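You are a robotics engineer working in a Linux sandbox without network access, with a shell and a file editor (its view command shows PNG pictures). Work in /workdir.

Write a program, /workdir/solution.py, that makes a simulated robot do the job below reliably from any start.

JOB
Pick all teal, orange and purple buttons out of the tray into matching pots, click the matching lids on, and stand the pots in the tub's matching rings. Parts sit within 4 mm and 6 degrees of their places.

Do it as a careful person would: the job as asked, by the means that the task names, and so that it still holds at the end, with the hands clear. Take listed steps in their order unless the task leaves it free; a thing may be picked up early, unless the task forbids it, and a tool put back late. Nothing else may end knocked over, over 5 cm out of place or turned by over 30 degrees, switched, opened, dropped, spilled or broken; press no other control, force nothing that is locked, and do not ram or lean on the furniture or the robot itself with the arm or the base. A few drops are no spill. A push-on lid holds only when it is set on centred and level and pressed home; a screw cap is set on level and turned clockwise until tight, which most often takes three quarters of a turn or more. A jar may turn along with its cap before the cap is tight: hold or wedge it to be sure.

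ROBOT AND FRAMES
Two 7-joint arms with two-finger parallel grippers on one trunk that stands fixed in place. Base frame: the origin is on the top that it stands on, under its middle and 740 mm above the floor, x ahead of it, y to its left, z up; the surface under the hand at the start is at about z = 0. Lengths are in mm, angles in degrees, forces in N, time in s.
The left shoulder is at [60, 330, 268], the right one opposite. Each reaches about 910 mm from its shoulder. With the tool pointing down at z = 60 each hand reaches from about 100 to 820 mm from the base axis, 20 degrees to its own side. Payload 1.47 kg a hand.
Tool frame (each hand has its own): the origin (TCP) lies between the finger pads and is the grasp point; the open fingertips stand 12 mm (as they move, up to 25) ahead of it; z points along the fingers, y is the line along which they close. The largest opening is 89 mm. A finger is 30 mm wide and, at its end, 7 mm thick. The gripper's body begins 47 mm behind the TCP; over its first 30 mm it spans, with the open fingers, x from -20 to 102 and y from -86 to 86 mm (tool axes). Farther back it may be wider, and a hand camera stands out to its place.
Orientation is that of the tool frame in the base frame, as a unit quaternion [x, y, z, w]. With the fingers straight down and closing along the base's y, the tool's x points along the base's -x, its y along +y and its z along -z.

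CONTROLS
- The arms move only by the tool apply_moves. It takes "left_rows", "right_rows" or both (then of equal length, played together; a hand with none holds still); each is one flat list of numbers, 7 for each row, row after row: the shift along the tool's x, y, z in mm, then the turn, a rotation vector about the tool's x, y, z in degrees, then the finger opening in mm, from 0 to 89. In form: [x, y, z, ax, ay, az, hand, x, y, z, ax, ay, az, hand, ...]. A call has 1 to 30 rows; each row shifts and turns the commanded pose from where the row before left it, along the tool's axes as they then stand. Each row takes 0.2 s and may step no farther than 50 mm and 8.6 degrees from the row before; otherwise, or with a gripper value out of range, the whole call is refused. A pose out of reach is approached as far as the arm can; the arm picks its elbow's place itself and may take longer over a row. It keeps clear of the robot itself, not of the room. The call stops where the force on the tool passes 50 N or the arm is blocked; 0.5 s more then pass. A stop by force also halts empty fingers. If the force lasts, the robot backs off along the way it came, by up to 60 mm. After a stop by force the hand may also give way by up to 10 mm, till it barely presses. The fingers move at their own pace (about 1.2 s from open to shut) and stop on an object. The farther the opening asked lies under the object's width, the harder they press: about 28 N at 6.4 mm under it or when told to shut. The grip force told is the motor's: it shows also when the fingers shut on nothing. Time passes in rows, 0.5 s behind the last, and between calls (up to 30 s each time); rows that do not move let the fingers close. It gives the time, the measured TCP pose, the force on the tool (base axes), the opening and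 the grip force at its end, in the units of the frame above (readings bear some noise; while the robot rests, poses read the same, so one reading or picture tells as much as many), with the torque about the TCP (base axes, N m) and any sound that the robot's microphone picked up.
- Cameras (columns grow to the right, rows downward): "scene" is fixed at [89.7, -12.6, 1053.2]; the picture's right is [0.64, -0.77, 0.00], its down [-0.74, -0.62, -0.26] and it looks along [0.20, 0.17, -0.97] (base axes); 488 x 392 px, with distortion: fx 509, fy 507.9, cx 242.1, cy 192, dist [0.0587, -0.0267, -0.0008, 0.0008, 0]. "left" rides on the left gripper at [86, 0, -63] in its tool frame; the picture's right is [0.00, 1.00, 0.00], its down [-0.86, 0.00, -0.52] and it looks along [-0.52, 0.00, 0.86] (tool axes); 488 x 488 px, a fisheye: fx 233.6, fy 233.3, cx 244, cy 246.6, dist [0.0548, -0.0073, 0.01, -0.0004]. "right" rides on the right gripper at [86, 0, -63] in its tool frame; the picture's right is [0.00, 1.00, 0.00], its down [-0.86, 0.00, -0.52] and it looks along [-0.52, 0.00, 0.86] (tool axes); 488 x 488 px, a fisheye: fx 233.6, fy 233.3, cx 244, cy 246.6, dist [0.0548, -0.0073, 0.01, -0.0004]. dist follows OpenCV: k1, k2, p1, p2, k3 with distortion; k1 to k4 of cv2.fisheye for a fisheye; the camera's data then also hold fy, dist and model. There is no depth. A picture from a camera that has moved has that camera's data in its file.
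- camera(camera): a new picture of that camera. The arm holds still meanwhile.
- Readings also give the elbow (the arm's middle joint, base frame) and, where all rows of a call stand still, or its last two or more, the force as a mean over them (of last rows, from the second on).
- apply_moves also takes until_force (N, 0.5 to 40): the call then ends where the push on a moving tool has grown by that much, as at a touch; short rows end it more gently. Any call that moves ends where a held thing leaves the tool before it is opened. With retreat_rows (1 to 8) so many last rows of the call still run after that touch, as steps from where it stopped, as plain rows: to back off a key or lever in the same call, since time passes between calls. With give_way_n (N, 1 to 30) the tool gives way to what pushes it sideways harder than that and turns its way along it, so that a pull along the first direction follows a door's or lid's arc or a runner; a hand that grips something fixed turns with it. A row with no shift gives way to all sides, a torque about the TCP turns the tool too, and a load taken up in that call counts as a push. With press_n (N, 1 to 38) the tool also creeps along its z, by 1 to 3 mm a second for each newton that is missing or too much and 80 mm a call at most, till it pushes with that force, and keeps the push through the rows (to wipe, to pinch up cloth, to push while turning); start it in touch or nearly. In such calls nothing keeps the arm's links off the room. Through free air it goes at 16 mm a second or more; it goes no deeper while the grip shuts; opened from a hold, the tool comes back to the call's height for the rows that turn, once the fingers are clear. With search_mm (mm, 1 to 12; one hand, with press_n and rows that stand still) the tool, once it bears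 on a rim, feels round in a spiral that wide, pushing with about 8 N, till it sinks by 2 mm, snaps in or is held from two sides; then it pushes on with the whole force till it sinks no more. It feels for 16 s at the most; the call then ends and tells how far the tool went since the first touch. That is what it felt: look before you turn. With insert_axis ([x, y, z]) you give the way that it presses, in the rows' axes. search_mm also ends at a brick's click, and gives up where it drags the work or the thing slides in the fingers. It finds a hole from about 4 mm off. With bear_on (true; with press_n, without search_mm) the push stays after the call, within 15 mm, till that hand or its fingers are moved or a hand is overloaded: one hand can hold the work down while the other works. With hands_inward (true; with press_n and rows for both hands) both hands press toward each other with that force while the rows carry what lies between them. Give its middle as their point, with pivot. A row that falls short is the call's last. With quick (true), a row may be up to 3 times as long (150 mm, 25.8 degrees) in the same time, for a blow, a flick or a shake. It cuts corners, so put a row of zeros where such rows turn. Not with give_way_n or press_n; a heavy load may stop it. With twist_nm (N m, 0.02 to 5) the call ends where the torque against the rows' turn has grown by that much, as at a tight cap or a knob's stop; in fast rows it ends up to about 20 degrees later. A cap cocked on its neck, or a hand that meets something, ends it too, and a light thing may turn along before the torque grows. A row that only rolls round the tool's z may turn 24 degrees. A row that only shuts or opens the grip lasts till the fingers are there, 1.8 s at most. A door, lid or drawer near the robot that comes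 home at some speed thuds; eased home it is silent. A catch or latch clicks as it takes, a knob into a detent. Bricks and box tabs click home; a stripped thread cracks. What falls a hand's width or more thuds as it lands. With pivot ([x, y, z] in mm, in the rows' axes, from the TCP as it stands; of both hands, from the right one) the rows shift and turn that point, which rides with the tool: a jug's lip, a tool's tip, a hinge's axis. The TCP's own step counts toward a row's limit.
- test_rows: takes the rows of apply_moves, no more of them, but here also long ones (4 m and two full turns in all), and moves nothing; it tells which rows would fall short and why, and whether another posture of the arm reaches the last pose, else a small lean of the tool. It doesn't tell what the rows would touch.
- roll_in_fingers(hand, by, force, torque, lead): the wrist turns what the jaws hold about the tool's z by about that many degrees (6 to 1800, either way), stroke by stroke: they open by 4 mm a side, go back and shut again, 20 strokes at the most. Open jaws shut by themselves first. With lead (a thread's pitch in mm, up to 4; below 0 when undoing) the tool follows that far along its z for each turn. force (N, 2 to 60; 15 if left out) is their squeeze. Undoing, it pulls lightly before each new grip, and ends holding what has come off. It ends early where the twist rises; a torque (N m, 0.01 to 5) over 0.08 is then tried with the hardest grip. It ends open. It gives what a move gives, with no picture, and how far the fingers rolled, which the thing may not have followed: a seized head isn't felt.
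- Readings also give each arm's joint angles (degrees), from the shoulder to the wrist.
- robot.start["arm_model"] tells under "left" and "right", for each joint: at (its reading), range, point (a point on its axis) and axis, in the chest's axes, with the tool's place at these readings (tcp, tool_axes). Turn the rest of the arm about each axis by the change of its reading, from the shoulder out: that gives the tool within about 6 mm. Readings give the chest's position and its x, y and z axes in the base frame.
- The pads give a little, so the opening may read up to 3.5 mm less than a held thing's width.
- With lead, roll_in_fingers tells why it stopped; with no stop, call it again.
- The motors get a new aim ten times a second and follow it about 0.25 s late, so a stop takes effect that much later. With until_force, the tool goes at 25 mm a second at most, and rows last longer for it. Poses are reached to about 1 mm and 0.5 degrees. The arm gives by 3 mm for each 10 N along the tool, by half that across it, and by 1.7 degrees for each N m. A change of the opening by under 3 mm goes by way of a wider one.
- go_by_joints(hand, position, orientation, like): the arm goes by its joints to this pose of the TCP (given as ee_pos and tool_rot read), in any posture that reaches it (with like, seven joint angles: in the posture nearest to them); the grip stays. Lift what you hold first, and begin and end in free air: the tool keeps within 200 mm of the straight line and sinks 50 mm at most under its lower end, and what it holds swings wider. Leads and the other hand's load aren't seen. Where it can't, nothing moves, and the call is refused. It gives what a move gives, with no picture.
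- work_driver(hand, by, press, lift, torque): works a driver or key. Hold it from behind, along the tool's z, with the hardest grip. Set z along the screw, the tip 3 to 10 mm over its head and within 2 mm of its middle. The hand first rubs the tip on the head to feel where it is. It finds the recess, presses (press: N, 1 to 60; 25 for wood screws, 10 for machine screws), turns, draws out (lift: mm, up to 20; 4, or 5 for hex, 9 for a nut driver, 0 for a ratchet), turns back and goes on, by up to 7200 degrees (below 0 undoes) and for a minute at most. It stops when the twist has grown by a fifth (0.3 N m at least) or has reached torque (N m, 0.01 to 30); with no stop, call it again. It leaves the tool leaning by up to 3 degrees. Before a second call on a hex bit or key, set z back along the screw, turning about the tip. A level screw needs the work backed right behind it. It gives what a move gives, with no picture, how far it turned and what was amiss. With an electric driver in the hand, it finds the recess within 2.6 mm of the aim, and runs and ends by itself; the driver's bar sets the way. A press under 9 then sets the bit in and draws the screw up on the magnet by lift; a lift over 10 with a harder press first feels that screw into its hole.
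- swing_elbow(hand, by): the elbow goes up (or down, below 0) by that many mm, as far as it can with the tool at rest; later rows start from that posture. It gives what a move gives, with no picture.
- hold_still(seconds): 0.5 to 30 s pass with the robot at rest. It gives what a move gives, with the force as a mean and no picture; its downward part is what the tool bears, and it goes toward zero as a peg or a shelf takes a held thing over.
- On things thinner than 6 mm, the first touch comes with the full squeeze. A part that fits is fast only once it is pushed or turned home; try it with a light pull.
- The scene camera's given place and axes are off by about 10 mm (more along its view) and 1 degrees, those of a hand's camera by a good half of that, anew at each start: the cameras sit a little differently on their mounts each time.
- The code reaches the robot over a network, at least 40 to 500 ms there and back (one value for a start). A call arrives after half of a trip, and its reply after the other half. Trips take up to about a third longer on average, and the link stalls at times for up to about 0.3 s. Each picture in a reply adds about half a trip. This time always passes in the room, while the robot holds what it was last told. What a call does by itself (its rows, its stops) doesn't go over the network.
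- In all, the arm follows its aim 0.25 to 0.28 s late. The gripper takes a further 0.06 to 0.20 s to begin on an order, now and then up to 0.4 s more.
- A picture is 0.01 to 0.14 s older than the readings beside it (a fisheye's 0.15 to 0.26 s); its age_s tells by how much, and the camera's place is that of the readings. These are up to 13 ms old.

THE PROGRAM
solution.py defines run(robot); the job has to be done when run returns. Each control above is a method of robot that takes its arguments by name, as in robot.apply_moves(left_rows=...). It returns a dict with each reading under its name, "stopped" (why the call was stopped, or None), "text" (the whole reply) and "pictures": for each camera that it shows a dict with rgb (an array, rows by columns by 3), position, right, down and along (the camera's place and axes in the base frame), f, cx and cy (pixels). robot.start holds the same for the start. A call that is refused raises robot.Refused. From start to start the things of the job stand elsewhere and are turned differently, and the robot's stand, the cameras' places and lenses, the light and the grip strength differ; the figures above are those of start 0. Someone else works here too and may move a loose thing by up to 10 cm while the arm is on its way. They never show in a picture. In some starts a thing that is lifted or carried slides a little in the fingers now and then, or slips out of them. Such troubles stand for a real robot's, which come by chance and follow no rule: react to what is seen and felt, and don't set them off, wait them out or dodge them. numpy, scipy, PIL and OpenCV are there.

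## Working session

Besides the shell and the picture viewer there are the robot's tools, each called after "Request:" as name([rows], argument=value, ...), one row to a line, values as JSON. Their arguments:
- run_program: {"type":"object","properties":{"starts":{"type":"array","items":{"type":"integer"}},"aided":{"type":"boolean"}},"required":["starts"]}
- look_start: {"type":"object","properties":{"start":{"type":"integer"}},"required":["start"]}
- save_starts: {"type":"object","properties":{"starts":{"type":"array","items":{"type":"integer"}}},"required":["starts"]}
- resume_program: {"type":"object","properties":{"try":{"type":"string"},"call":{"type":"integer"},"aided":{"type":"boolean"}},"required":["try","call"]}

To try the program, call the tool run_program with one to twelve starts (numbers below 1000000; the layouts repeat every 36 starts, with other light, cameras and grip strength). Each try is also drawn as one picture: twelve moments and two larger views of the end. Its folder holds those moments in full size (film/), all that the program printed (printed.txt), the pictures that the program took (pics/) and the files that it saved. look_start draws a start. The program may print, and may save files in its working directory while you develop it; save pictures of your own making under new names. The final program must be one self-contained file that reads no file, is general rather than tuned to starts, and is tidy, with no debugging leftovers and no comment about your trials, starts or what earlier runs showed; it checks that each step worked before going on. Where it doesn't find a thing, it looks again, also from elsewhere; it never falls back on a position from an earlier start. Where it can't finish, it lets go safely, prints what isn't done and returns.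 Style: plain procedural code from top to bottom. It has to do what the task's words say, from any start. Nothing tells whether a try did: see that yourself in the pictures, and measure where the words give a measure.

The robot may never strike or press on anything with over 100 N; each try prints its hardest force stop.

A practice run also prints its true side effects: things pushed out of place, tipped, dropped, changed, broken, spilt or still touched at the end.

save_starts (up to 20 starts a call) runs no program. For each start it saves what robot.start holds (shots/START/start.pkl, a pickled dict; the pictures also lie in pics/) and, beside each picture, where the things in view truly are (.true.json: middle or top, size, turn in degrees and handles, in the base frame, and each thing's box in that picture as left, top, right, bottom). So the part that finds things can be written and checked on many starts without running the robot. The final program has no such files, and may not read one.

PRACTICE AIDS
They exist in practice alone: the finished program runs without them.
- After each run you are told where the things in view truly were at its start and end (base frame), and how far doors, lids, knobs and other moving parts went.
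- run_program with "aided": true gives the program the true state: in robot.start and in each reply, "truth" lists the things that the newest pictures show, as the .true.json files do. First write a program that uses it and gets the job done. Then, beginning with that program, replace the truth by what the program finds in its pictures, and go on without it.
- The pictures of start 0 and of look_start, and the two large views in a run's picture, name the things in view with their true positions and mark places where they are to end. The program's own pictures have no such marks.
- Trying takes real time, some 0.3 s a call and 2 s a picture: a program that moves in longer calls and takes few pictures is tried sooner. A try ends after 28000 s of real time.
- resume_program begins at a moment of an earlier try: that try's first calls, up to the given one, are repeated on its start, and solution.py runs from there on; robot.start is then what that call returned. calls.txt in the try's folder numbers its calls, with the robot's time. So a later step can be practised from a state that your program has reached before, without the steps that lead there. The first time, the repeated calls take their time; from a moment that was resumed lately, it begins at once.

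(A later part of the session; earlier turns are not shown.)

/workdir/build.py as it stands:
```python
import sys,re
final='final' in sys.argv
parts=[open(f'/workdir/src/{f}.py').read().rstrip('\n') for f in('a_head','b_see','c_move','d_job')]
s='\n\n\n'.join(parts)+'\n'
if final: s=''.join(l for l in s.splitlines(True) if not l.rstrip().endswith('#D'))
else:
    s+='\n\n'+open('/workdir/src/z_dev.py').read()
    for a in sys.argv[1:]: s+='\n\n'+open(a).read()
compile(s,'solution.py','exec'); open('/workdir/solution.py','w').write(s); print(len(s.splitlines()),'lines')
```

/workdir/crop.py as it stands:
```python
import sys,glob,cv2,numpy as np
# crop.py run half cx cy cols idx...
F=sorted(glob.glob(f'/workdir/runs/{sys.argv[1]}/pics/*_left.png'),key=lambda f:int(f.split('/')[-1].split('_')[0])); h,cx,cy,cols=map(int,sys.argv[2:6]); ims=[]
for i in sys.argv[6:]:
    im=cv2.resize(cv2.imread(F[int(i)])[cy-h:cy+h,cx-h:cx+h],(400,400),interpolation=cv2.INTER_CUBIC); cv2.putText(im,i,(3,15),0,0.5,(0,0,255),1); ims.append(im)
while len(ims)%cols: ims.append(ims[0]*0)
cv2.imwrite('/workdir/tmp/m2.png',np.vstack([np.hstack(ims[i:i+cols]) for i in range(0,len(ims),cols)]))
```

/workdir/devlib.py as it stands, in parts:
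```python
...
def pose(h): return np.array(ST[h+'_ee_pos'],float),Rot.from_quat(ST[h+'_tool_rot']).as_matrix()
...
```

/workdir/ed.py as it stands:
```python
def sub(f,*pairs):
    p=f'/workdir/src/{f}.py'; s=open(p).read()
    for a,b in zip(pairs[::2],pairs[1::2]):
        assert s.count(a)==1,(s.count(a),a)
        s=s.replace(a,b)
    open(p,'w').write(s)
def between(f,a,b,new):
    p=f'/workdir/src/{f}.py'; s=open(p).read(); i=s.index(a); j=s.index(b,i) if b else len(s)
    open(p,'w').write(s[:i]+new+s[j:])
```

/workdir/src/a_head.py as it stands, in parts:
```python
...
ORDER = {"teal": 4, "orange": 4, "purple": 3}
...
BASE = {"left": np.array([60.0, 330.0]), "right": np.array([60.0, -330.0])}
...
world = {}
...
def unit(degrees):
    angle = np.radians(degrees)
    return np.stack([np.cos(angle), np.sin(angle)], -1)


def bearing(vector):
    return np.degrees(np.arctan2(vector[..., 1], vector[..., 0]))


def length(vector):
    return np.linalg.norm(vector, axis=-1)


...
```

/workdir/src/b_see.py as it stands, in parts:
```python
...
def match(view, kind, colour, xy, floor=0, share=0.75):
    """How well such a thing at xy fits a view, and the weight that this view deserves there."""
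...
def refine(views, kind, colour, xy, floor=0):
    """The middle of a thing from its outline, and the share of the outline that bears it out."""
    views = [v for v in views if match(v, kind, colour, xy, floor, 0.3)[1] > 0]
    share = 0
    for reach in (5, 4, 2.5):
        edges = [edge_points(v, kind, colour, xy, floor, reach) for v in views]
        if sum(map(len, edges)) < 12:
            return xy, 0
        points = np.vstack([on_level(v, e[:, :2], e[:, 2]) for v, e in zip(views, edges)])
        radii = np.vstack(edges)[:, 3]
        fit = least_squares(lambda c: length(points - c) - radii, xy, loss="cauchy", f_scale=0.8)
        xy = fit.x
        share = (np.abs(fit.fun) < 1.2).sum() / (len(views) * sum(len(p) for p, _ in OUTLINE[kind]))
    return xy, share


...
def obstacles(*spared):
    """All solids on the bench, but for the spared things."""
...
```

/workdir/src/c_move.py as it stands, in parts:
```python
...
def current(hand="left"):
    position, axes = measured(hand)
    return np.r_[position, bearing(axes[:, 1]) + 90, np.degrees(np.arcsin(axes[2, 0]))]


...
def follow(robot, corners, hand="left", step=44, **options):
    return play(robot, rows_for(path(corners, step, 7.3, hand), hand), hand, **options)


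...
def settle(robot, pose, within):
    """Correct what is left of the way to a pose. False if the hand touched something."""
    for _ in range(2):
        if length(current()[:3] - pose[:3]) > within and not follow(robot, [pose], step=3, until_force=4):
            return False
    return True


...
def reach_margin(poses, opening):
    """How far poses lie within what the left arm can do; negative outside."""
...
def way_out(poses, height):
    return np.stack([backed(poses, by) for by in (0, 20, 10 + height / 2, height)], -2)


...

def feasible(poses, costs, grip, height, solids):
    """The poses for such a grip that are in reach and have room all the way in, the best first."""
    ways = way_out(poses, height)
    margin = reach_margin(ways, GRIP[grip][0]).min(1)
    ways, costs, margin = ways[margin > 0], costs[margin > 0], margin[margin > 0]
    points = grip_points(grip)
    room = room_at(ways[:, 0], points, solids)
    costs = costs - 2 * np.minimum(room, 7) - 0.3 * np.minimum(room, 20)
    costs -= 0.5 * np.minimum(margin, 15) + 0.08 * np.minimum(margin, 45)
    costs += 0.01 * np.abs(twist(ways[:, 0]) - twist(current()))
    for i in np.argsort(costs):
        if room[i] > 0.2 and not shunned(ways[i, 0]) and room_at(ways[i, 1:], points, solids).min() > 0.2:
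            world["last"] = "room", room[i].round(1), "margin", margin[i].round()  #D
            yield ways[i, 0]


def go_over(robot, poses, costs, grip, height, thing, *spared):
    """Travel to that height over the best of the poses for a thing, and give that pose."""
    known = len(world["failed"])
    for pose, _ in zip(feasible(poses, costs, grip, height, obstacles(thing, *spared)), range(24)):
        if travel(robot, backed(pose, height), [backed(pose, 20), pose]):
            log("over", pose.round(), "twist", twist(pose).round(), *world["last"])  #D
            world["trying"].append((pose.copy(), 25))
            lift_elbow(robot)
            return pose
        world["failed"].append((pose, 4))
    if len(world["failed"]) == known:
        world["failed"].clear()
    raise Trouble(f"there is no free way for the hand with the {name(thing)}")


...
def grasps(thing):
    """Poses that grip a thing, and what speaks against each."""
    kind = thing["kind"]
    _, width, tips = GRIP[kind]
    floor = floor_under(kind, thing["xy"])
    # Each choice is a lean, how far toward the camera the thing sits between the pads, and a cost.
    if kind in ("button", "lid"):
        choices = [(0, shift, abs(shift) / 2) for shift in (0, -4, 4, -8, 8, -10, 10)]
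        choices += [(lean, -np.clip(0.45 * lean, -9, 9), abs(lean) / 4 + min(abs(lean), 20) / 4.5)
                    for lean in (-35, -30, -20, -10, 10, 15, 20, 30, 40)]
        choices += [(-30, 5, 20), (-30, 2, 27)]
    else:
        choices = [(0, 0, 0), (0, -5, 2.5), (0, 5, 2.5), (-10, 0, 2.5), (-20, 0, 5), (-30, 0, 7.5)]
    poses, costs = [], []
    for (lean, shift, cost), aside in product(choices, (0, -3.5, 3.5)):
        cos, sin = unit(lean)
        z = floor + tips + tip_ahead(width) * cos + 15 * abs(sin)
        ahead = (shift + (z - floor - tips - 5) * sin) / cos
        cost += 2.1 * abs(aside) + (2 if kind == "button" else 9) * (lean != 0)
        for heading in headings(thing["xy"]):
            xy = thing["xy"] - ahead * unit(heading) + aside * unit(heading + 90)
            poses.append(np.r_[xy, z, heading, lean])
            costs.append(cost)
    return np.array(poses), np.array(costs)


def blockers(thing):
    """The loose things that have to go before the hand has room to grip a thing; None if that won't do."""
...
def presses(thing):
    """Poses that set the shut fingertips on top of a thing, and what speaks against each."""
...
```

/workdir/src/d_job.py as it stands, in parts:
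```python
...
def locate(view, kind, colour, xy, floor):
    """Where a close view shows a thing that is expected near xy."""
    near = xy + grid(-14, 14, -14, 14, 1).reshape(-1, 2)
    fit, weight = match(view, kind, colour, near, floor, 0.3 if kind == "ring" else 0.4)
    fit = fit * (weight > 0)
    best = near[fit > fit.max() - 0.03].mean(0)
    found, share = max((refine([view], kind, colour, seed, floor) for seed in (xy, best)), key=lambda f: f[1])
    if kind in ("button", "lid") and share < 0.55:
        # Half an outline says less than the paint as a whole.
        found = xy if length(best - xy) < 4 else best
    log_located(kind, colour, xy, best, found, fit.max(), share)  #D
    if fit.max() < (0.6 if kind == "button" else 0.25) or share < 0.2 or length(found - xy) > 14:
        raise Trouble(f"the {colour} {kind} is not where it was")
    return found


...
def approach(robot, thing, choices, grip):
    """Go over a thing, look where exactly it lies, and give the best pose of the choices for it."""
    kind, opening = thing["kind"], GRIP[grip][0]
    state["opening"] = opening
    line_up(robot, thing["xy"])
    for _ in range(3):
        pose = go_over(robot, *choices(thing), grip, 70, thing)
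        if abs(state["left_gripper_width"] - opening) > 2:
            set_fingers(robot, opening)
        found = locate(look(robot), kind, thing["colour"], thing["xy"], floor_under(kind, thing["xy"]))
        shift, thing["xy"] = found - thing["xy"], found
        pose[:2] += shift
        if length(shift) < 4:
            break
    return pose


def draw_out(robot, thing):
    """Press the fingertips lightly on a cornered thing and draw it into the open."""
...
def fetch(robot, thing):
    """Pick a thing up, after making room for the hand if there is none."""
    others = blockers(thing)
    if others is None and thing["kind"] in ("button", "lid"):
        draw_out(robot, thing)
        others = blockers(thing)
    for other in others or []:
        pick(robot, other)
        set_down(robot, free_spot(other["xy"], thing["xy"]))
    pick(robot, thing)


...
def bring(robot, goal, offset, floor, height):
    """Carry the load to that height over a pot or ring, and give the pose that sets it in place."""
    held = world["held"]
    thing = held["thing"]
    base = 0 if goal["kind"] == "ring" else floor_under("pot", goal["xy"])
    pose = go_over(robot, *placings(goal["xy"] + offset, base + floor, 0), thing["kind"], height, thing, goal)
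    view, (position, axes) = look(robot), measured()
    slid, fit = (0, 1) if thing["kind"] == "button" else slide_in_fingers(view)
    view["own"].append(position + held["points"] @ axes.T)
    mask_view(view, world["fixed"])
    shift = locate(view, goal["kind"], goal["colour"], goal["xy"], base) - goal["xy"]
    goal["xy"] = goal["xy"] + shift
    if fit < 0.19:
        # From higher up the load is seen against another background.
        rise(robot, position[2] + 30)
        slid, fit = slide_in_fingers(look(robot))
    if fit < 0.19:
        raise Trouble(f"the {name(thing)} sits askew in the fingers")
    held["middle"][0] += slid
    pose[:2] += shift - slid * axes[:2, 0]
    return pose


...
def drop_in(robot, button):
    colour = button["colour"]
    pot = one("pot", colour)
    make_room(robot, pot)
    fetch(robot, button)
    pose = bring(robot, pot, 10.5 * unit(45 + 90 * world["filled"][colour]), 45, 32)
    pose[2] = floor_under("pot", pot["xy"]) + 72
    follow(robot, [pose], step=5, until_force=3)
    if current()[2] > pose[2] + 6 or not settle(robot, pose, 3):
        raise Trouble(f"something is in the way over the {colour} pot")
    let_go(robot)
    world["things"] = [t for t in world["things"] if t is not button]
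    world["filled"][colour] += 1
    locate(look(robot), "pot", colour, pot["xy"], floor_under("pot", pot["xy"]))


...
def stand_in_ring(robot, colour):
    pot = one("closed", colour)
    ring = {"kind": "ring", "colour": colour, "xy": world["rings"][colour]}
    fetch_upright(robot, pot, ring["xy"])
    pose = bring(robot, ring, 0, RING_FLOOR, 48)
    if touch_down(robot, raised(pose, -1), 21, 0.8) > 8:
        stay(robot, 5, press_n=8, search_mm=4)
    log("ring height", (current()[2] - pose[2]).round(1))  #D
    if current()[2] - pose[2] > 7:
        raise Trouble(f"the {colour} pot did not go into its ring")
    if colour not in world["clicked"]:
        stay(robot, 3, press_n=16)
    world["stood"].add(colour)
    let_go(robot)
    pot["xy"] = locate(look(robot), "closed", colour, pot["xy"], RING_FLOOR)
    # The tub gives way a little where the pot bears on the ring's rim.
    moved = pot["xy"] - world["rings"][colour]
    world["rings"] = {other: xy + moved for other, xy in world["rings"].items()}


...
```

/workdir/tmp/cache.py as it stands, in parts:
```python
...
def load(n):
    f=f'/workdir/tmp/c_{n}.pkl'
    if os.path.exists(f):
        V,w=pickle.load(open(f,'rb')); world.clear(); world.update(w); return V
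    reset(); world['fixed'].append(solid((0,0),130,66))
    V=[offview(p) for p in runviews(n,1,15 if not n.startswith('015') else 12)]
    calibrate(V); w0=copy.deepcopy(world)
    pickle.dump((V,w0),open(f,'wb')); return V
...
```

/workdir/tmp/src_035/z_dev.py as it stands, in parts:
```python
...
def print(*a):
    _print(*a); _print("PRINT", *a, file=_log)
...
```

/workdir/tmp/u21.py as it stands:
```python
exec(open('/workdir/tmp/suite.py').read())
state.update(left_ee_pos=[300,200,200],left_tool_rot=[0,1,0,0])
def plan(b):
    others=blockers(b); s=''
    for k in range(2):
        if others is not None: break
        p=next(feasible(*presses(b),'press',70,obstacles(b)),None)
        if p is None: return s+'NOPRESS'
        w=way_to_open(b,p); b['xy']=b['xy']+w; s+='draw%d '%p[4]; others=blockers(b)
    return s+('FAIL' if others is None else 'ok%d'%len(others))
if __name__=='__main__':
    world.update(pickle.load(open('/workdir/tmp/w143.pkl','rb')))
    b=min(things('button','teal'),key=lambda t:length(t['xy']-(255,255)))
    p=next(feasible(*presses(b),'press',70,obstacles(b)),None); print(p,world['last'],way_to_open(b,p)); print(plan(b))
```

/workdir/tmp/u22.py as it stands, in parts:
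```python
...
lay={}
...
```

```bash
cd /workdir && f=runs/037_start62/log.txt; sed -n '75p;284,287p;319,328p;397,406p;474,481p;622,634p' $f | cut -c1-420 | sed 's/left hand out of reach, approached as far as the arm can/OOR/'; grep -n -A12 "PICK purple button button \[148. 3\|PICK purple button button \[149. 3" runs/037_start340/log.txt | cut -c1-200 | head -16
```

```text
120    . l 9 {'until_force': 3} [168.5, 322.0, 45.8, -4.3, -34.7] w 32.1 Fz -0.1 [1, -17, 3, 170, 0, 61, 0]  ["OOR: row 3 (row 3: the arm would meet the robot's body; short by 4.0 mm and 0.0 degrees)"]
455 DRAW OUT orange button [154. 323.]
459    . l 7  [311.8, 313.0, 190.6, -4.2, -0.1] w 2.9 Fz -0.4 [-7, -44, 10, 159, 8, 65, -7]  
460    . l joints  [309.2, 311.2, 189.3, -4.4, -0.1] w 2.9 Fz 0.3 [4, -44, 0, 160, 0, 64, 0]  
PRINT Looking again: there is no free way for the hand with the orange button
517    . l swing  [237.5, 490.6, 202.0, -85.8, -0.2] w 88.8 Fz 0.5 [-39, -48, -2, 159, -2, 68, -126]  ['OOR: row 1']
520    . l 13  [308.8, 310.6, 189.4, -4.6, -0.1] w 32.0 Fz 0.2 [-42, -58, 39, 157, 34, 76, -32]  
522    . l joints  [309.1, 311.2, 190.1, -4.2, 0.1] w 32.0 Fz 0.1 [-8, -45, 11, 159, 9, 65, -8]  
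525    . l 6  [200.2, 321.3, 85.9, -4.2, -35.1] w 32.0 Fz 0.2 [-10, -19, 15, 162, 3, 71, -4]  
525 over [160. 322.  30.  -4. -35.] twist 0.0 room 9.6 margin 1.0
525   locate pic 78 orange button fit 0.92 share 0.68 shift [-2.5  0.3] ERR prior [1. 1.] best [-3.6  1.2] found [-1.5  1.3] z 7.0 tilt 0
528    . l 7 {'until_force': 4} [169.4, 320.2, 48.9, -4.3, -34.9] w 32.0 Fz 0.7 [-9, -18, 15, 170, 5, 62, -4]  
530    . l 3 {'until_force': 4} [168.8, 321.1, 47.7, -4.3, -34.9] w 32.0 Fz -0.8 [-9, -17, 15, 170, 5, 62, -4]  
531    . l 2 {'until_force': 4} [169.0, 321.1, 47.7, -4.3, -34.8] w 32.0 Fz 0.0 [-9, -17, 15, 170, 5, 62, -4]  
532    . l 10 {'until_force': 3} [169.0, 321.1, 47.7, -4.3, -34.8] w 32.0 Fz 0.6 [-9, -17, 15, 170, 5, 62, -4]  ["OOR: row 2 (row 2: the arm would meet the robot's body; short by 3.0 mm and 0.0 degrees)"]
655    . l swing  [260.2, 514.4, 221.9, 264.2, -0.1] w 88.8 Fz -0.2 [-30, -41, -10, 152, -7, 68, -131]  ['OOR: row 1']
659    . l 14  [307.4, 309.8, 189.6, -4.6, 0.0] w 31.8 Fz 0.4 [-35, -54, 34, 158, 29, 72, -27]  
661    . l joints  [309.1, 310.8, 189.7, -4.4, 0.0] w 31.8 Fz -1.3 [14, -45, -9, 160, -7, 65, 6]  
663    . l 6  [199.6, 317.2, 86.6, -4.3, -35.0] w 31.8 Fz 1.0 [15, -19, -11, 162, -3, 71, 3]  
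663 over [160. 322.  30.  -4. -35.] twist 0.0 room 9.6 margin 1.0
663   locate pic 109 orange button fit 0.92 share 0.68 shift [-3.  0.] ERR prior [0.9 1.2] best [-3.5  1.3] found [-2.   1.2] z 7.0 tilt 0
667    . l 7 {'until_force': 4} [168.6, 322.6, 49.0, -4.8, -35.4] w 31.8 Fz 0.6 [15, -17, -12, 169, -4, 62, 2]  ["OOR: row 6 (row 6: the arm would meet the robot's body; short by 3.0 mm and 0.0 degrees)"]
668    . l 3 {'until_force': 4} [168.6, 322.8, 48.1, -4.8, -35.3] w 31.8 Fz 0.2 [15, -17, -12, 169, -4, 62, 2]  
670    . l 3 {'until_force': 4} [168.7, 322.8, 48.1, -4.8, -35.3] w 31.8 Fz 0.3 [15, -17, -12, 169, -4, 62, 2]  
672    . l 10 {'until_force': 3} [168.7, 322.8, 48.1, -4.8, -35.3] w 31.8 Fz -0.5 [15, -17, -12, 169, -4, 62, 2]  ["OOR: row 9 (row 9: the arm would meet the robot's body; short by 3.0 mm and 0.0 degrees)"]
793    . l swing  [248.1, 471.1, 241.4, -89.7, -0.1] w 88.7 Fz -0.4 [-31, -50, -4, 154, -3, 76, -122]  ['OOR: row 1']
797    . l 13  [309.9, 310.1, 186.9, -4.5, 0.1] w 31.7 Fz 0.3 [-38, -55, 37, 158, 32, 73, -29]  
799    . l joints  [309.2, 310.3, 189.9, -4.5, -0.0] w 31.7 Fz -0.5 [14, -45, -8, 160, -7, 65, 6]  
802    . l 6  [198.2, 319.5, 87.4, -4.6, -35.1] w 31.7 Fz 0.1 [15, -20, -11, 163, -3, 71, 3]  
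802 over [160. 322.  30.  -5. -35.] twist 0.0 room 9.7 margin 1.0
802   locate pic 140 orange button fit 0.92 share 0.65 shift [-1.3 -0. ] ERR prior [1.  1.4] best [-2.3  1.2] found [-0.3  1.4] z 7.0 tilt 0
806    . l 7 {'until_force': 4} [169.7, 320.2, 45.4, -4.6, -34.9] w 31.7 Fz 0.0 [15, -16, -11, 170, -3, 61, 3]  
808    . l 9 {'until_force': 3} [161.7, 322.3, 33.7, -4.7, -35.0] w 31.7 Fz -0.1 [15, -14, -11, 171, -3, 58, 3]  
1060    . l swing  [259.1, 513.1, 219.9, 264.0, -0.2] w 88.2 Fz 0.1 [-20, -43, -19, 152, -14, 69, -125]  ['OOR: row 1']
1064    . l 14  [311.0, 311.9, 188.8, -4.4, -0.1] w 31.5 Fz 0.6 [-25, -49, 27, 158, 21, 68, -20]  
1066    . l joints  [309.6, 310.7, 189.7, -4.4, 0.2] w 31.5 Fz 0.2 [1, -44, 2, 160, 2, 64, -1]  
1068    . l 6  [198.2, 317.3, 88.7, -4.4, -35.3] w 31.5 Fz -0.1 [1, -19, 3, 162, 1, 72, 0]  
1068 over [160. 322.  30.  -4. -35.] twist 0.0 room 9.6 margin 1.0
1068   locate pic 202 orange button fit 0.92 share 0.68 shift [-1.8  0.1] ERR prior [0.9 1.2] best [-2.9  1. ] found [-0.8  1.2] z 7.0 tilt 0
1074    . l 7 {'until_force': 4} [168.3, 322.7, 45.1, -4.4, -35.3] w 31.5 Fz -0.4 [71, -56, -82, 165, -47, 84, 42]  
1076    . l 9 {'until_force': 3} [158.6, 323.9, 30.6, -4.4, -34.6] w 31.5 Fz 1.0 [70, -55, -85, 168, -50, 81, 41]  
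1078    . l 1  [158.8, 323.9, 30.6, -4.4, -34.6] w 18.8 Fz 0.2 [70, -55, -85, 168, -50, 81, 41]  
1080    . l 5  [192.4, 319.7, 78.7, -4.4, -34.6] w 18.8 Fz 0.5 [72, -58, -75, 161, -40, 89, 41]  
1082    . l swing  [192.4, 320.6, 78.6, -4.6, -34.7] w 18.8 Fz 0.1 [24, -20, -21, 164, -6, 70, 6]  ['OOR: row 1']
1086    . l 12  [542.9, 279.6, 111.4, 4.4, 0.2] w 18.8 Fz 0.4 [24, 12, -19, 123, 5, 45, 6]  
1086 over [541. 280.  75.   4.   0.] twist 10.0 room 8.7 margin 141.0
67:86 PICK purple button button [148. 319.]
68-89    . l 8  [302.9, 296.5, 189.5, -7.3, 0.0] w 32.2 Fz -0.9 [-26, -53, 30, 159, 25, 71, -23]  
69-90    . l joints  [308.6, 298.5, 189.6, -7.2, 0.1] w 32.2 Fz 0.0 [0, -45, 7, 160, 5, 64, -5]  
70-92    . l 6  [193.5, 312.8, 91.4, -7.2, -30.1] w 32.2 Fz 0.3 [-1, -28, 9, 166, 3, 71, -3]  
71-92 over [160. 317.  30.  -7. -30.] twist -0.0 room 7.6 margin 1.0
72-92   locate pic 17 purple button fit 1.00 share 0.68 shift [-0.2  0.1] ERR prior [0.  0.3] best [-1.9  0. ] found [-0.2  0.3] z 7.0 tilt 0
73-95    . l 7 {'until_force': 4} [168.8, 316.0, 46.5, -7.2, -30.3] w 32.2 Fz 0.4 [-1, -23, 10, 173, 4, 60, -3]  
74-97    . l 9 {'until_force': 3} [159.3, 317.8, 29.7, -7.8, -29.6] w 32.2 Fz 0.2 [0, -21, 10, 176, 4, 54, -3]  
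75-98    . l 1  [159.4, 317.8, 29.8, -7.8, -29.6] w 18.8 Fz 0.6 [0, -21, 10, 176, 4, 54, -3]  
76-100    . l 5  [188.8, 313.2, 79.3, -7.8, -29.6] w 18.8 Fz 0.2 [0, -27, 9, 168, 4, 68, -3]  
77-103    . l 11  [187.7, 524.0, 113.4, 56.5, 0.2] w 18.8 Fz 0.1 [-45, -42, -13, 171, -11, 50, 8]  
78-103 over [190. 523.  78.  56.   0.] twist 0.0 room 33.1 margin 31.0
79-103   locate pic 18 purple pot fit 1.00 share 1.00 shift [-0.2  0.2] ERR prior [-0.4  0. ] best [-0.8 -0.2] found [-0.6  0.2] z 21.0 tilt 0
```

```bash
cd /workdir && f=runs/037_start62/log.txt; sed -n '714,731p;765,781p;816,836p' $f | grep -v "until_force" | cut -c1-180; python3 crop.py 037_start62 130 244 290 3 $(grep inhand $f | grep "purple lid" | awk '{print $4-1+3}' | head -6)
```

```text
1224 PICK purple lid lid [ 467. -147.]
1234    . l 30  [439.6, 13.6, 92.9, 264.9, -0.2] w 72.4 Fz -0.3 [21, 16, 19, 121, -8, 43, -49]  
1236    . l 10  [467.3, -145.4, 90.6, 200.7, 0.1] w 72.4 Fz -0.8 [28, 42, 28, 84, -22, 59, -97]  
1236 over [ 467. -147.   23. -160.    0.] twist -110.0 room 22.4 margin 41.0
1236   locate pic 226 purple lid fit 1.00 share 0.87 shift [0.1 1.1]
1247    . l 1  [467.0, -145.1, 23.1, 200.2, 0.1] w 57.9 Fz 0.2 [29, 48, 26, 86, -25, 51, -96]  
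1249    . l 4  [467.6, -146.4, 81.4, 200.2, 0.1] w 57.9 Fz 0.3 [27, 43, 28, 85, -22, 57, -97]  
1254    . l 21  [425.4, 292.6, 101.4, -65.8, 0.0] w 57.9 Fz -0.4 [-18, -8, 25, 148, 5, 39, -64]  
1254 over [425. 293.  58. -66.   0.] twist -60.0 room 20.3 margin 91.0
1254   inhand pic 227 purple lid [4.24 0.12]
1254   locate pic 227 purple pot fit 1.00 share 1.00 shift [-0.7  0.8] ERR prior [ 0.5 -0.5] best [-0.4  0.2] found [-0.2  0.4] z 21.0 tilt 0
1256    . l 3  [424.9, 292.1, 130.9, -65.9, 0.0] w 57.9 Fz 0.4 [-18, -12, 24, 146, 7, 45, -65]  
1256   inhand pic 228 purple lid [3.61 0.13]
PRINT Looking again: the purple lid sits askew in the fingers
1323 PICK purple lid lid [ 411. -149.]
1329    . l swing  [249.1, 468.2, 240.6, -89.8, -0.0] w 88.8 Fz 0.2 [-21, -51, -11, 154, -9, 77, -116]  ['left hand out of reach, approached as far as the arm can: row 1']
1334    . l 17  [410.6, -150.8, 91.8, 206.2, 0.1] w 72.8 Fz 0.3 [33, 35, 25, 95, -17, 53, -89]  
1334 over [ 411. -149.   23. -154.    0.] twist -100.0 room 60.0 margin 51.0
1334   locate pic 244 purple lid fit 1.00 share 0.82 shift [-0.5  1. ]
1343    . l 1  [412.1, -147.7, 24.7, 206.2, -0.4] w 58.4 Fz -0.1 [34, 41, 22, 97, -21, 45, -86]  
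1345    . l 4  [410.8, -148.6, 80.6, 206.2, -0.4] w 58.4 Fz -0.2 [33, 35, 24, 96, -18, 52, -88]  
1350    . l 20  [426.1, 291.8, 102.0, -35.7, -0.3] w 57.5 Fz -1.0 [-10, -7, 16, 147, 2, 39, -31]  
1350 over [425. 292.  60. -36.   0.] twist -30.0 room 14.2 margin 121.0
1350   inhand pic 245 purple lid [8.71 0.07]
1350   locate pic 245 purple pot fit 1.00 share 1.00 shift [-0.4  0. ] ERR prior [ 0.7 -0. ] best [ 0.  -0.1] found [ 0.4 -0. ] z 21.0 tilt 0
1352    . l 3  [426.8, 293.0, 133.5, -35.7, -0.2] w 57.5 Fz 0.7 [-10, -11, 15, 145, 4, 46, -33]  
1352   inhand pic 246 purple lid [9.78 0.01]
PRINT Looking again: the purple lid sits askew in the fingers
1418 PICK purple lid lid [ 411. -149.]
1425    . l swing  [260.7, 515.2, 218.6, 264.3, -0.1] w 89.0 Fz -0.4 [-34, -40, -6, 152, -4, 67, -134]  ['left hand out of reach, approached as far as the arm can: row 1']
1430    . l 17  [408.3, -149.1, 96.7, 235.9, 0.0] w 72.6 Fz -0.5 [23, 37, 37, 95, -26, 56, -53]  
1430 over [ 411. -149.   23. -124.    0.] twist -70.0 room 60.0 margin 81.0
1432    . l swing  [408.5, -148.9, 97.1, 235.9, 0.0] w 72.6 Fz 0.3 [43, 32, 12, 96, -8, 52, -64]  ['left hand out of reach, approached as far as the arm can: row 1']
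1432   locate pic 262 purple lid fit 1.00 share 0.81 shift [-0.1  0.8]
1442    . l 1  [409.8, -147.5, 22.8, 236.5, -0.3] w 58.3 Fz 1.4 [44, 39, 11, 98, -10, 43, -62]  
1444    . l 4  [408.7, -147.2, 79.9, 236.5, -0.2] w 58.3 Fz -0.1 [43, 33, 13, 96, -9, 51, -63]  
1449    . l 20  [429.5, 289.5, 100.0, -6.0, 0.1] w 58.3 Fz -0.3 [5, -6, 0, 147, 0, 38, 0]  
1449 over [425. 292.  58.  -6.   0.] twist 0.0 room 12.3 margin 151.0
1449   inhand pic 263 purple lid [-0.48  0.45]
1449   locate pic 263 purple pot fit 1.00 share 1.00 shift [-0.2  0.3] ERR prior [0.5 0.4] best [-0.   0.4] found [0.3 0.6] z 21.0 tilt 0
1458    . l 5 {'press_n': 16, 'search_mm': 5} [426.5, 292.7, 57.6, -6.1, 0.2] w 58.3 Fz 2.2 [5, 0, 0, 149, 0, 30, 0] stopped in row 5 (left hand): it sank and bears again, or is he
1458 lid height -0.2 snapheard: snap
```

```bash
cd /workdir && python3 crop.py 037_start62 150 244 290 3 227 228 245 246 263 226
```

```text
(no output)
```

View /workdir/tmp/m2.png

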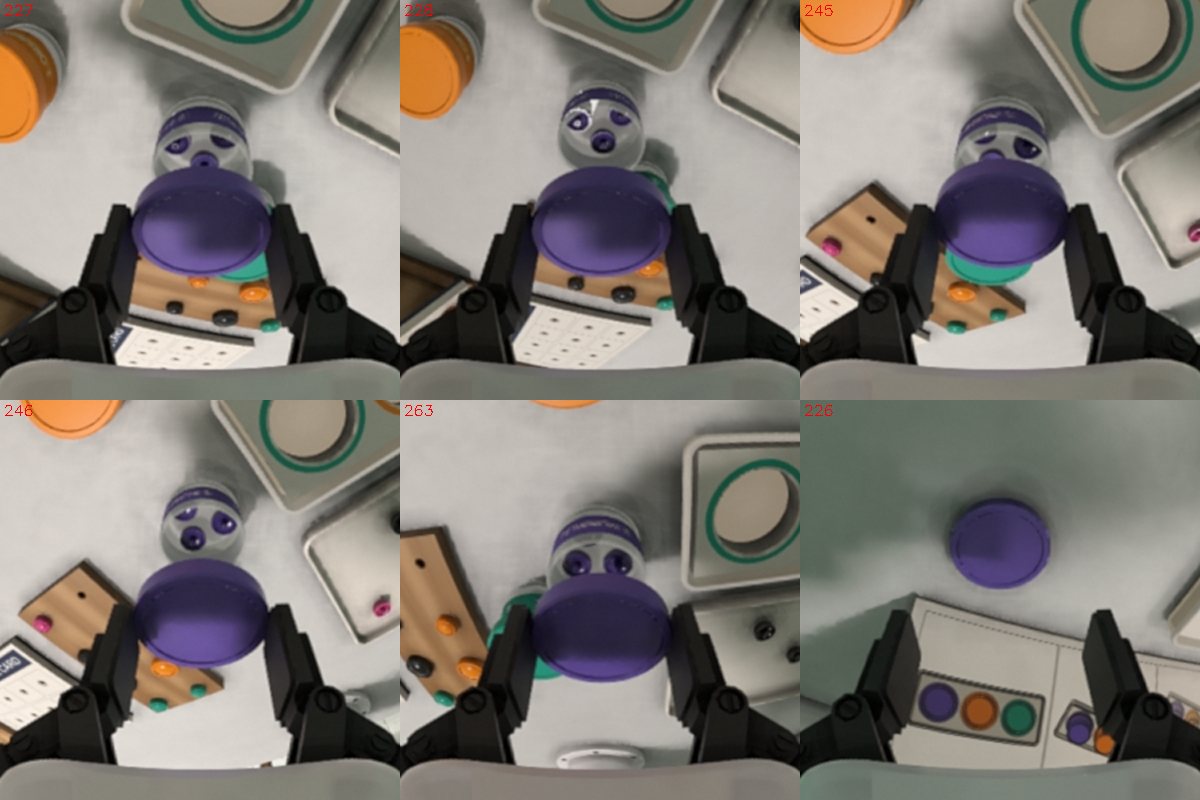

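```bash
cd /workdir && for s in 46:"did not click" 340:"in the way" 344:"ring is not"; do f=runs/037_start${s%%:*}/log.txt; n=$(grep -n -m1 "${s#*:}" $f | cut -d: -f1); echo "== $s"; sed -n "$((n-10)),$((n+7))p" $f | cut -c1-330 | sed 's/left hand out of reach, approached as far as the arm can/OOR/; s/(left hand): the force on the tool changed by as much as was asked.*/FORCE/'; done
```

```text
== 46:did not click
490    . l 14  [454.7, 344.1, 99.8, 251.7, -0.1] w 58.2 Fz -1.1 [-10, -2, 8, 142, 0, 39, -110]  
490 over [ 455.  344.   57. -108.    0.] twist -110.0 room 17.9 margin 41.0
490   inhand pic 85 orange lid [-5.62  0.24]
490   locate pic 85 orange pot fit 1.00 share 0.99 shift [1.  0.9] ERR prior [-0.2  1.2] best [1.5 1.7] found [0.8 2.1] z 21.0 tilt 0
493    . l 5 {'until_force': 4} [453.1, 337.2, 68.1, 252.2, 0.0] w 58.2 Fz 0.0 [-9, 2, 8, 144, 0, 33, -108]  
494    . l 2 {'until_force': 4} [453.3, 338.9, 69.1, 252.2, 0.0] w 58.2 Fz -0.2 [-9, 2, 8, 144, 0, 33, -108]  
495    . l 2 {'until_force': 4} [451.2, 337.1, 68.9, 251.7, -0.1] w 58.2 Fz -0.2 [-9, 1, 8, 145, 0, 32, -109]  
496    . l 6 {'until_force': 3} [451.4, 338.1, 59.4, 251.7, -0.1] w 58.2 Fz 0.8 [-9, 3, 8, 144, -1, 31, -108] stopped in row 6 FORCE
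514    . l 5 {'press_n': 16, 'search_mm': 5} [456.4, 336.1, 57.3, 253.7, -0.4] w 57.5 Fz 10.4 [-9, 4, 8, 143, -2, 31, -105]  ['the left tool went since the first touch: [4.8, -2.1, -1.7]']
514 lid height 0.1 
PRINT Looking again: the orange lid did not click on
515    . l 4  [453.7, 333.0, 106.0, 253.6, 0.2] w 57.5 Fz 0.4 [-9, -2, 8, 142, 0, 40, -107]  
515 SET DOWN lid [358. -82.]
519    . l 14  [354.8, -84.7, 73.3, 235.8, -0.1] w 57.5 Fz 0.2 [24, 22, 31, 118, -17, 42, -57]  
519 over [ 355.  -86.   21. -124.    0.] twist -69.0 room 30.8 margin 82.0
521    . l 5 {'until_force': 4} [355.4, -86.8, 43.3, 235.9, -0.2] w 57.5 Fz 0.3 [26, 27, 29, 118, -20, 39, -55]  
524    . l 10 {'until_force': 3} [354.0, -85.9, 22.0, 235.9, -0.2] w 57.5 Fz 0.7 [27, 29, 27, 118, -22, 37, -53] stopped in row 10 FORCE
525    . l 1  [353.9, -85.9, 21.9, 235.9, -0.2] w 70.9 Fz -0.5 [27, 29, 27, 118, -22, 37, -53]  
== 340:in the way
301   locate pic 44 orange button fit 0.88 share 0.82 shift [ 0.  -0.5] ERR prior [0.4 0.9] best [-3.   2.2] found [0.4 0.4] z 7.0 tilt 0
304    . l 7 {'until_force': 4} [246.6, -43.6, 44.1, 266.5, 0.0] w 32.5 Fz -0.6 [35, 11, 27, 139, -9, 30, -22]  
305    . l 2 {'until_force': 4} [247.9, -45.5, 45.4, 266.5, -0.0] w 32.5 Fz 0.0 [35, 11, 27, 139, -10, 31, -22]  
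307    . l 9 {'until_force': 3} [248.2, -45.4, 27.3, 266.5, 0.0] w 32.5 Fz 0.1 [36, 14, 25, 139, -13, 28, -20]  
308    . l 1  [248.3, -45.4, 27.5, 266.5, 0.0] w 18.3 Fz 0.0 [36, 14, 25, 139, -13, 28, -20]  
310    . l 4  [247.1, -46.2, 85.6, 266.5, -0.0] w 18.3 Fz -0.7 [33, 4, 29, 138, -3, 37, -27]  
314    . l 16  [483.4, 339.5, 98.3, -58.9, -0.1] w 18.3 Fz 0.4 [0, 3, 0, 137, 0, 39, -60]  
314 over [483. 340.  73. -59.   0.] twist -60.0 room 26.9 margin 91.0
314   locate pic 45 orange pot fit 0.98 share 1.00 shift [-1.5 -0.1] ERR prior [0.4 1. ] best [-1.  1.] found [-1.   0.9] z 21.0 tilt 0
317    . l 7 {'until_force': 3} [483.9, 341.5, 78.2, -58.5, 0.3] w 18.3 Fz -0.5 [-1, 5, 0, 137, 0, 36, -60]  
PRINT Looking again: something is in the way over the orange pot
318    . l 3  [483.6, 340.8, 110.8, -58.5, 0.3] w 18.3 Fz -0.2 [-1, 1, 0, 136, 0, 41, -60]  
318 SET DOWN button [250. -52.]
322    . l 14  [248.1, -54.5, 82.2, 236.2, 0.2] w 18.3 Fz -0.5 [34, 6, 29, 136, -5, 37, -56]  
322 over [ 250.  -52.   27. -124.    0.] twist -60.0 room 18.9 margin 91.0
324    . l 5 {'until_force': 4} [250.4, -48.7, 46.8, 236.7, 0.1] w 18.3 Fz -0.1 [35, 11, 27, 138, -10, 31, -52]  
327    . l 10 {'until_force': 3} [251.8, -52.1, 27.4, 236.5, -0.2] w 18.3 Fz 0.6 [36, 15, 25, 137, -14, 29, -49] stopped in row 10 FORCE
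328    . l 1  [251.8, -52.1, 27.4, 236.5, -0.2] w 30.4 Fz 0.4 [36, 15, 25, 137, -14, 29, -49]  
== 344:ring is not
578 over [457. 347.  50. 103.   0.] twist 100.0 room 22.8 margin 51.0
578   locate pic 78 orange closed fit 1.00 share 1.00 shift [-1.1  0.1]
582    . l 7 {'until_force': 4} [456.0, 346.1, 70.2, 102.5, 0.3] w 72.1 Fz 0.3 [10, 2, -12, 143, 0, 33, 100]  
584    . l 9 {'until_force': 3} [457.3, 346.1, 50.8, 102.6, -0.2] w 72.1 Fz 0.4 [9, 5, -12, 143, 2, 30, 98]  
586    . l 1  [457.3, 346.2, 51.0, 102.6, -0.2] w 58.0 Fz 1.0 [9, 5, -12, 143, 2, 30, 98]  
587    . l 3  [458.1, 346.8, 89.3, 102.6, -0.2] w 58.0 Fz 0.4 [9, 0, -12, 142, 0, 37, 99]  
591    . l 14  [448.3, 119.1, 102.4, 71.7, 0.2] w 58.0 Fz 0.5 [24, 5, 4, 132, 0, 41, 101]  
591 over [446. 119.  54.  71.   0.] twist 100.0 room 8.5 margin 51.0
591   inhand pic 79 orange pot [1.44 0.7 ]
591   locate pic 79 orange ring fit 0.47 share 0.00 shift [0. 0.] ERR prior [1.8 3.1] best [ 2.3 -1.8] found [1.8 3.1] z 12.0 tilt 0
PRINT Looking again: the orange ring is not where it was
592    . l 2  [447.9, 118.6, 109.6, 71.7, 0.2] w 58.0 Fz 0.3 [24, 4, 4, 132, 0, 42, 101]  
592 SET DOWN closed [406. 344.]
595    . l 11  [404.9, 343.8, 103.7, 101.9, -0.1] w 58.0 Fz 0.6 [9, -12, -11, 152, -3, 39, 102]  
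595 over [406. 344.  50. 102.   0.] twist 100.0 room 25.5 margin 51.0
598    . l 5 {'until_force': 4} [405.2, 344.3, 69.3, 102.3, -0.1] w 58.0 Fz -1.2 [9, -6, -11, 153, -2, 32, 101]  
600    . l 9 {'until_force': 3} [408.7, 342.1, 51.3, 102.3, -0.1] w 58.0 Fz 0.7 [9, -2, -11, 153, 0, 28, 100] stopped in row 9 FORCE
602    . l 1  [408.7, 342.1, 51.3, 102.3, -0.1] w 70.0 Fz -0.3 [9, -2, -11, 153, 0, 28, 100]  
```

```bash
cd /workdir && grep -h " ring fit" runs/03[567]*/log.txt | awk '{print $8,$10}' | sort -k2 | head -12 | tr '\n' ';'; grep -h " ring fit" runs/037_start344/log.txt; python3 crop.py 037_start344 150 244 270 3 79 $(grep -h " ring fit" runs/037_start344/log.txt | awk '{print $4}' | sed -n '1p;3p')
```

```text
0.47 0.00;0.39 0.23;0.83 0.31;0.91 0.31;0.84 0.32;0.86 0.32;0.98 0.32;0.68 0.33;0.87 0.33;0.88 0.33;0.89 0.33;1.00 0.33;547   locate pic 76 teal ring fit 0.83 share 0.31 shift [-0.4  0.4] ERR prior [ 0.7 -0.2] best [2.  1.6] found [0.3 0.2] z 12.0 tilt 0
591   locate pic 79 orange ring fit 0.47 share 0.00 shift [0. 0.] ERR prior [1.8 3.1] best [ 2.3 -1.8] found [1.8 3.1] z 12.0 tilt 0
667   locate pic 96 purple ring fit 1.00 share 0.38 shift [-0.3  0.3] ERR prior [ 0.  -0.1] best [ 0.5 -0.1] found [-0.3  0.3] z 12.0 tilt 0
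693   locate pic 99 orange ring fit 0.87 share 0.33 shift [-0.1 -0.5] ERR prior [-0.1  1. ] best [2.1 0.6] found [-0.2  0.6] z 12.0 tilt 0
```

View /workdir/tmp/m2.png

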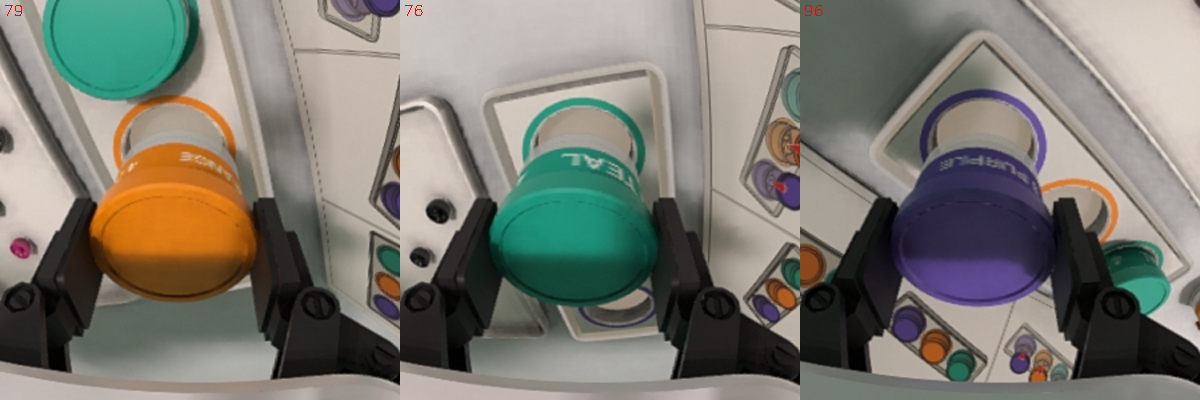

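```bash
cd /workdir && cp -r src tmp/src_037 && cat > tmp/e4.py <<'E'
from ed import *
sub('b_see','match(v, kind, colour, xy, floor, 0.3)[1] > 0]','match(v, kind, colour, xy, floor, 0.2)[1] > 0]')
sub('c_move','''def feasible(''','''def relent():
    """Allow poses again that are only roughly like those that failed; the next time, all of them."""
    world["failed"] = [(pose, 4) for pose, spread in world["failed"] if spread > 4]


def feasible(''','''        world["failed"].clear()
''','''        relent()
''','''    costs -= 0.5 * np.minimum(margin, 15) + 0.08 * np.minimum(margin, 45)
''','''    costs -= np.minimum(margin, 5) + 0.5 * np.minimum(margin, 15) + 0.08 * np.minimum(margin, 45)
''','choices += [(-30, 5, 20), (-30, 2, 27)]','choices += [(-30, 5, 20), (-30, 2, 29), (-30, 0, 42)]')
sub('d_job','0.3 if kind == "ring" else 0.4','0.2 if kind == "ring" else 0.4',
'''        if length(shift) < 4:
            break
''','''        if length(shift) < 4 and reach_margin(way_out(pose, 70), opening).min() > 0:
            break
''','''    if others is None and thing["kind"] in ("button", "lid"):
        draw_out(robot, thing)
        others = blockers(thing)
''','''    if others is None and thing["kind"] in ("button", "lid"):
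        if next(feasible(*presses(thing), "press", 70, obstacles(thing)), None) is not None:
            draw_out(robot, thing)
            others = blockers(thing)
    while others is None and world["failed"]:
        relent()
        others = blockers(thing)
''','''    if fit < 0.19:
        # From''','''    if fit < 0.19 + 0.03 * abs(slid):
        # From''','''    if fit < 0.19:
        raise''','''    if fit < 0.19 + 0.03 * abs(slid):
        raise''','''    follow(robot, [pose], step=5, until_force=3)
    if current()[2] > pose[2] + 6 or not settle(robot, pose, 3):
''','''    free = follow(robot, [pose], step=5, until_force=3) and settle(robot, pose, 3)
    if not free and length(current()[:3] - pose[:3]) > 5:
''','RING_FLOOR, 48)','RING_FLOOR, 54)')
E
PYTHONPATH=. python3 tmp/e4.py && python3 build.py && cat > tmp/u25.py <<'E'
exec(open('/workdir/tmp/u22.py').read().split("def job")[0])
for L in range(36):
    world.clear(); world.update(pickle.load(open(f'/workdir/tmp/ws_{lay[L]}.pkl','rb'))); world['failed']=[]; o=''
    for t in world['things']:
        if t['colour'] in ORDER and length(t['xy']-BASE['left'])<112:
            home=t['xy'].copy(); o+=' %s L%.0f:'%(t['kind'],length(home-BASE['left']))
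            for d in(-3,-1.5,0,2):
                t['xy']=home+d*unit(bearing(home-BASE['left']))
                p=next(feasible(*grasps(t),t['kind'],70,[]),None)
                o+=' none' if p is None else ' [%d %.0f m%.0f]'%(p[4],length(p[:2]-BASE['left'])-length(t['xy']-BASE['left']),world['last'][3])
            t['xy']=home
    if o: print(L,o)
E
python3 tmp/u25.py
```

```text
1438 lines
4  button L110: [-30 4 m33] [-30 3 m33] [-30 3 m35] [-30 3 m37] button L110: [-30 4 m30] [-30 4 m34] [-30 4 m36] [-30 4 m38]
6  button L110: [-30 4 m32] [-30 3 m33] [-30 3 m34] [-30 3 m36]
8  button L110: [-30 4 m32] [-30 4 m35] [-30 4 m36] [-30 3 m37]
16  button L89: [-30 14 m1] [-30 14 m5] [-30 12 m3] [-30 12 m9] button L112: [-30 3 m34] [-30 3 m35] [-30 3 m36] [-30 3 m38]
22  button L101: [-35 6 m12] [-35 6 m17] [-30 4 m14] [-30 4 m20]
26  button L95: [-30 12 m10] [-30 8 m4] [-35 6 m2] [-35 6 m8]
31  button L95: [-35 6 m15] [-35 6 m20] [-30 3 m17] [-30 3 m22]
```

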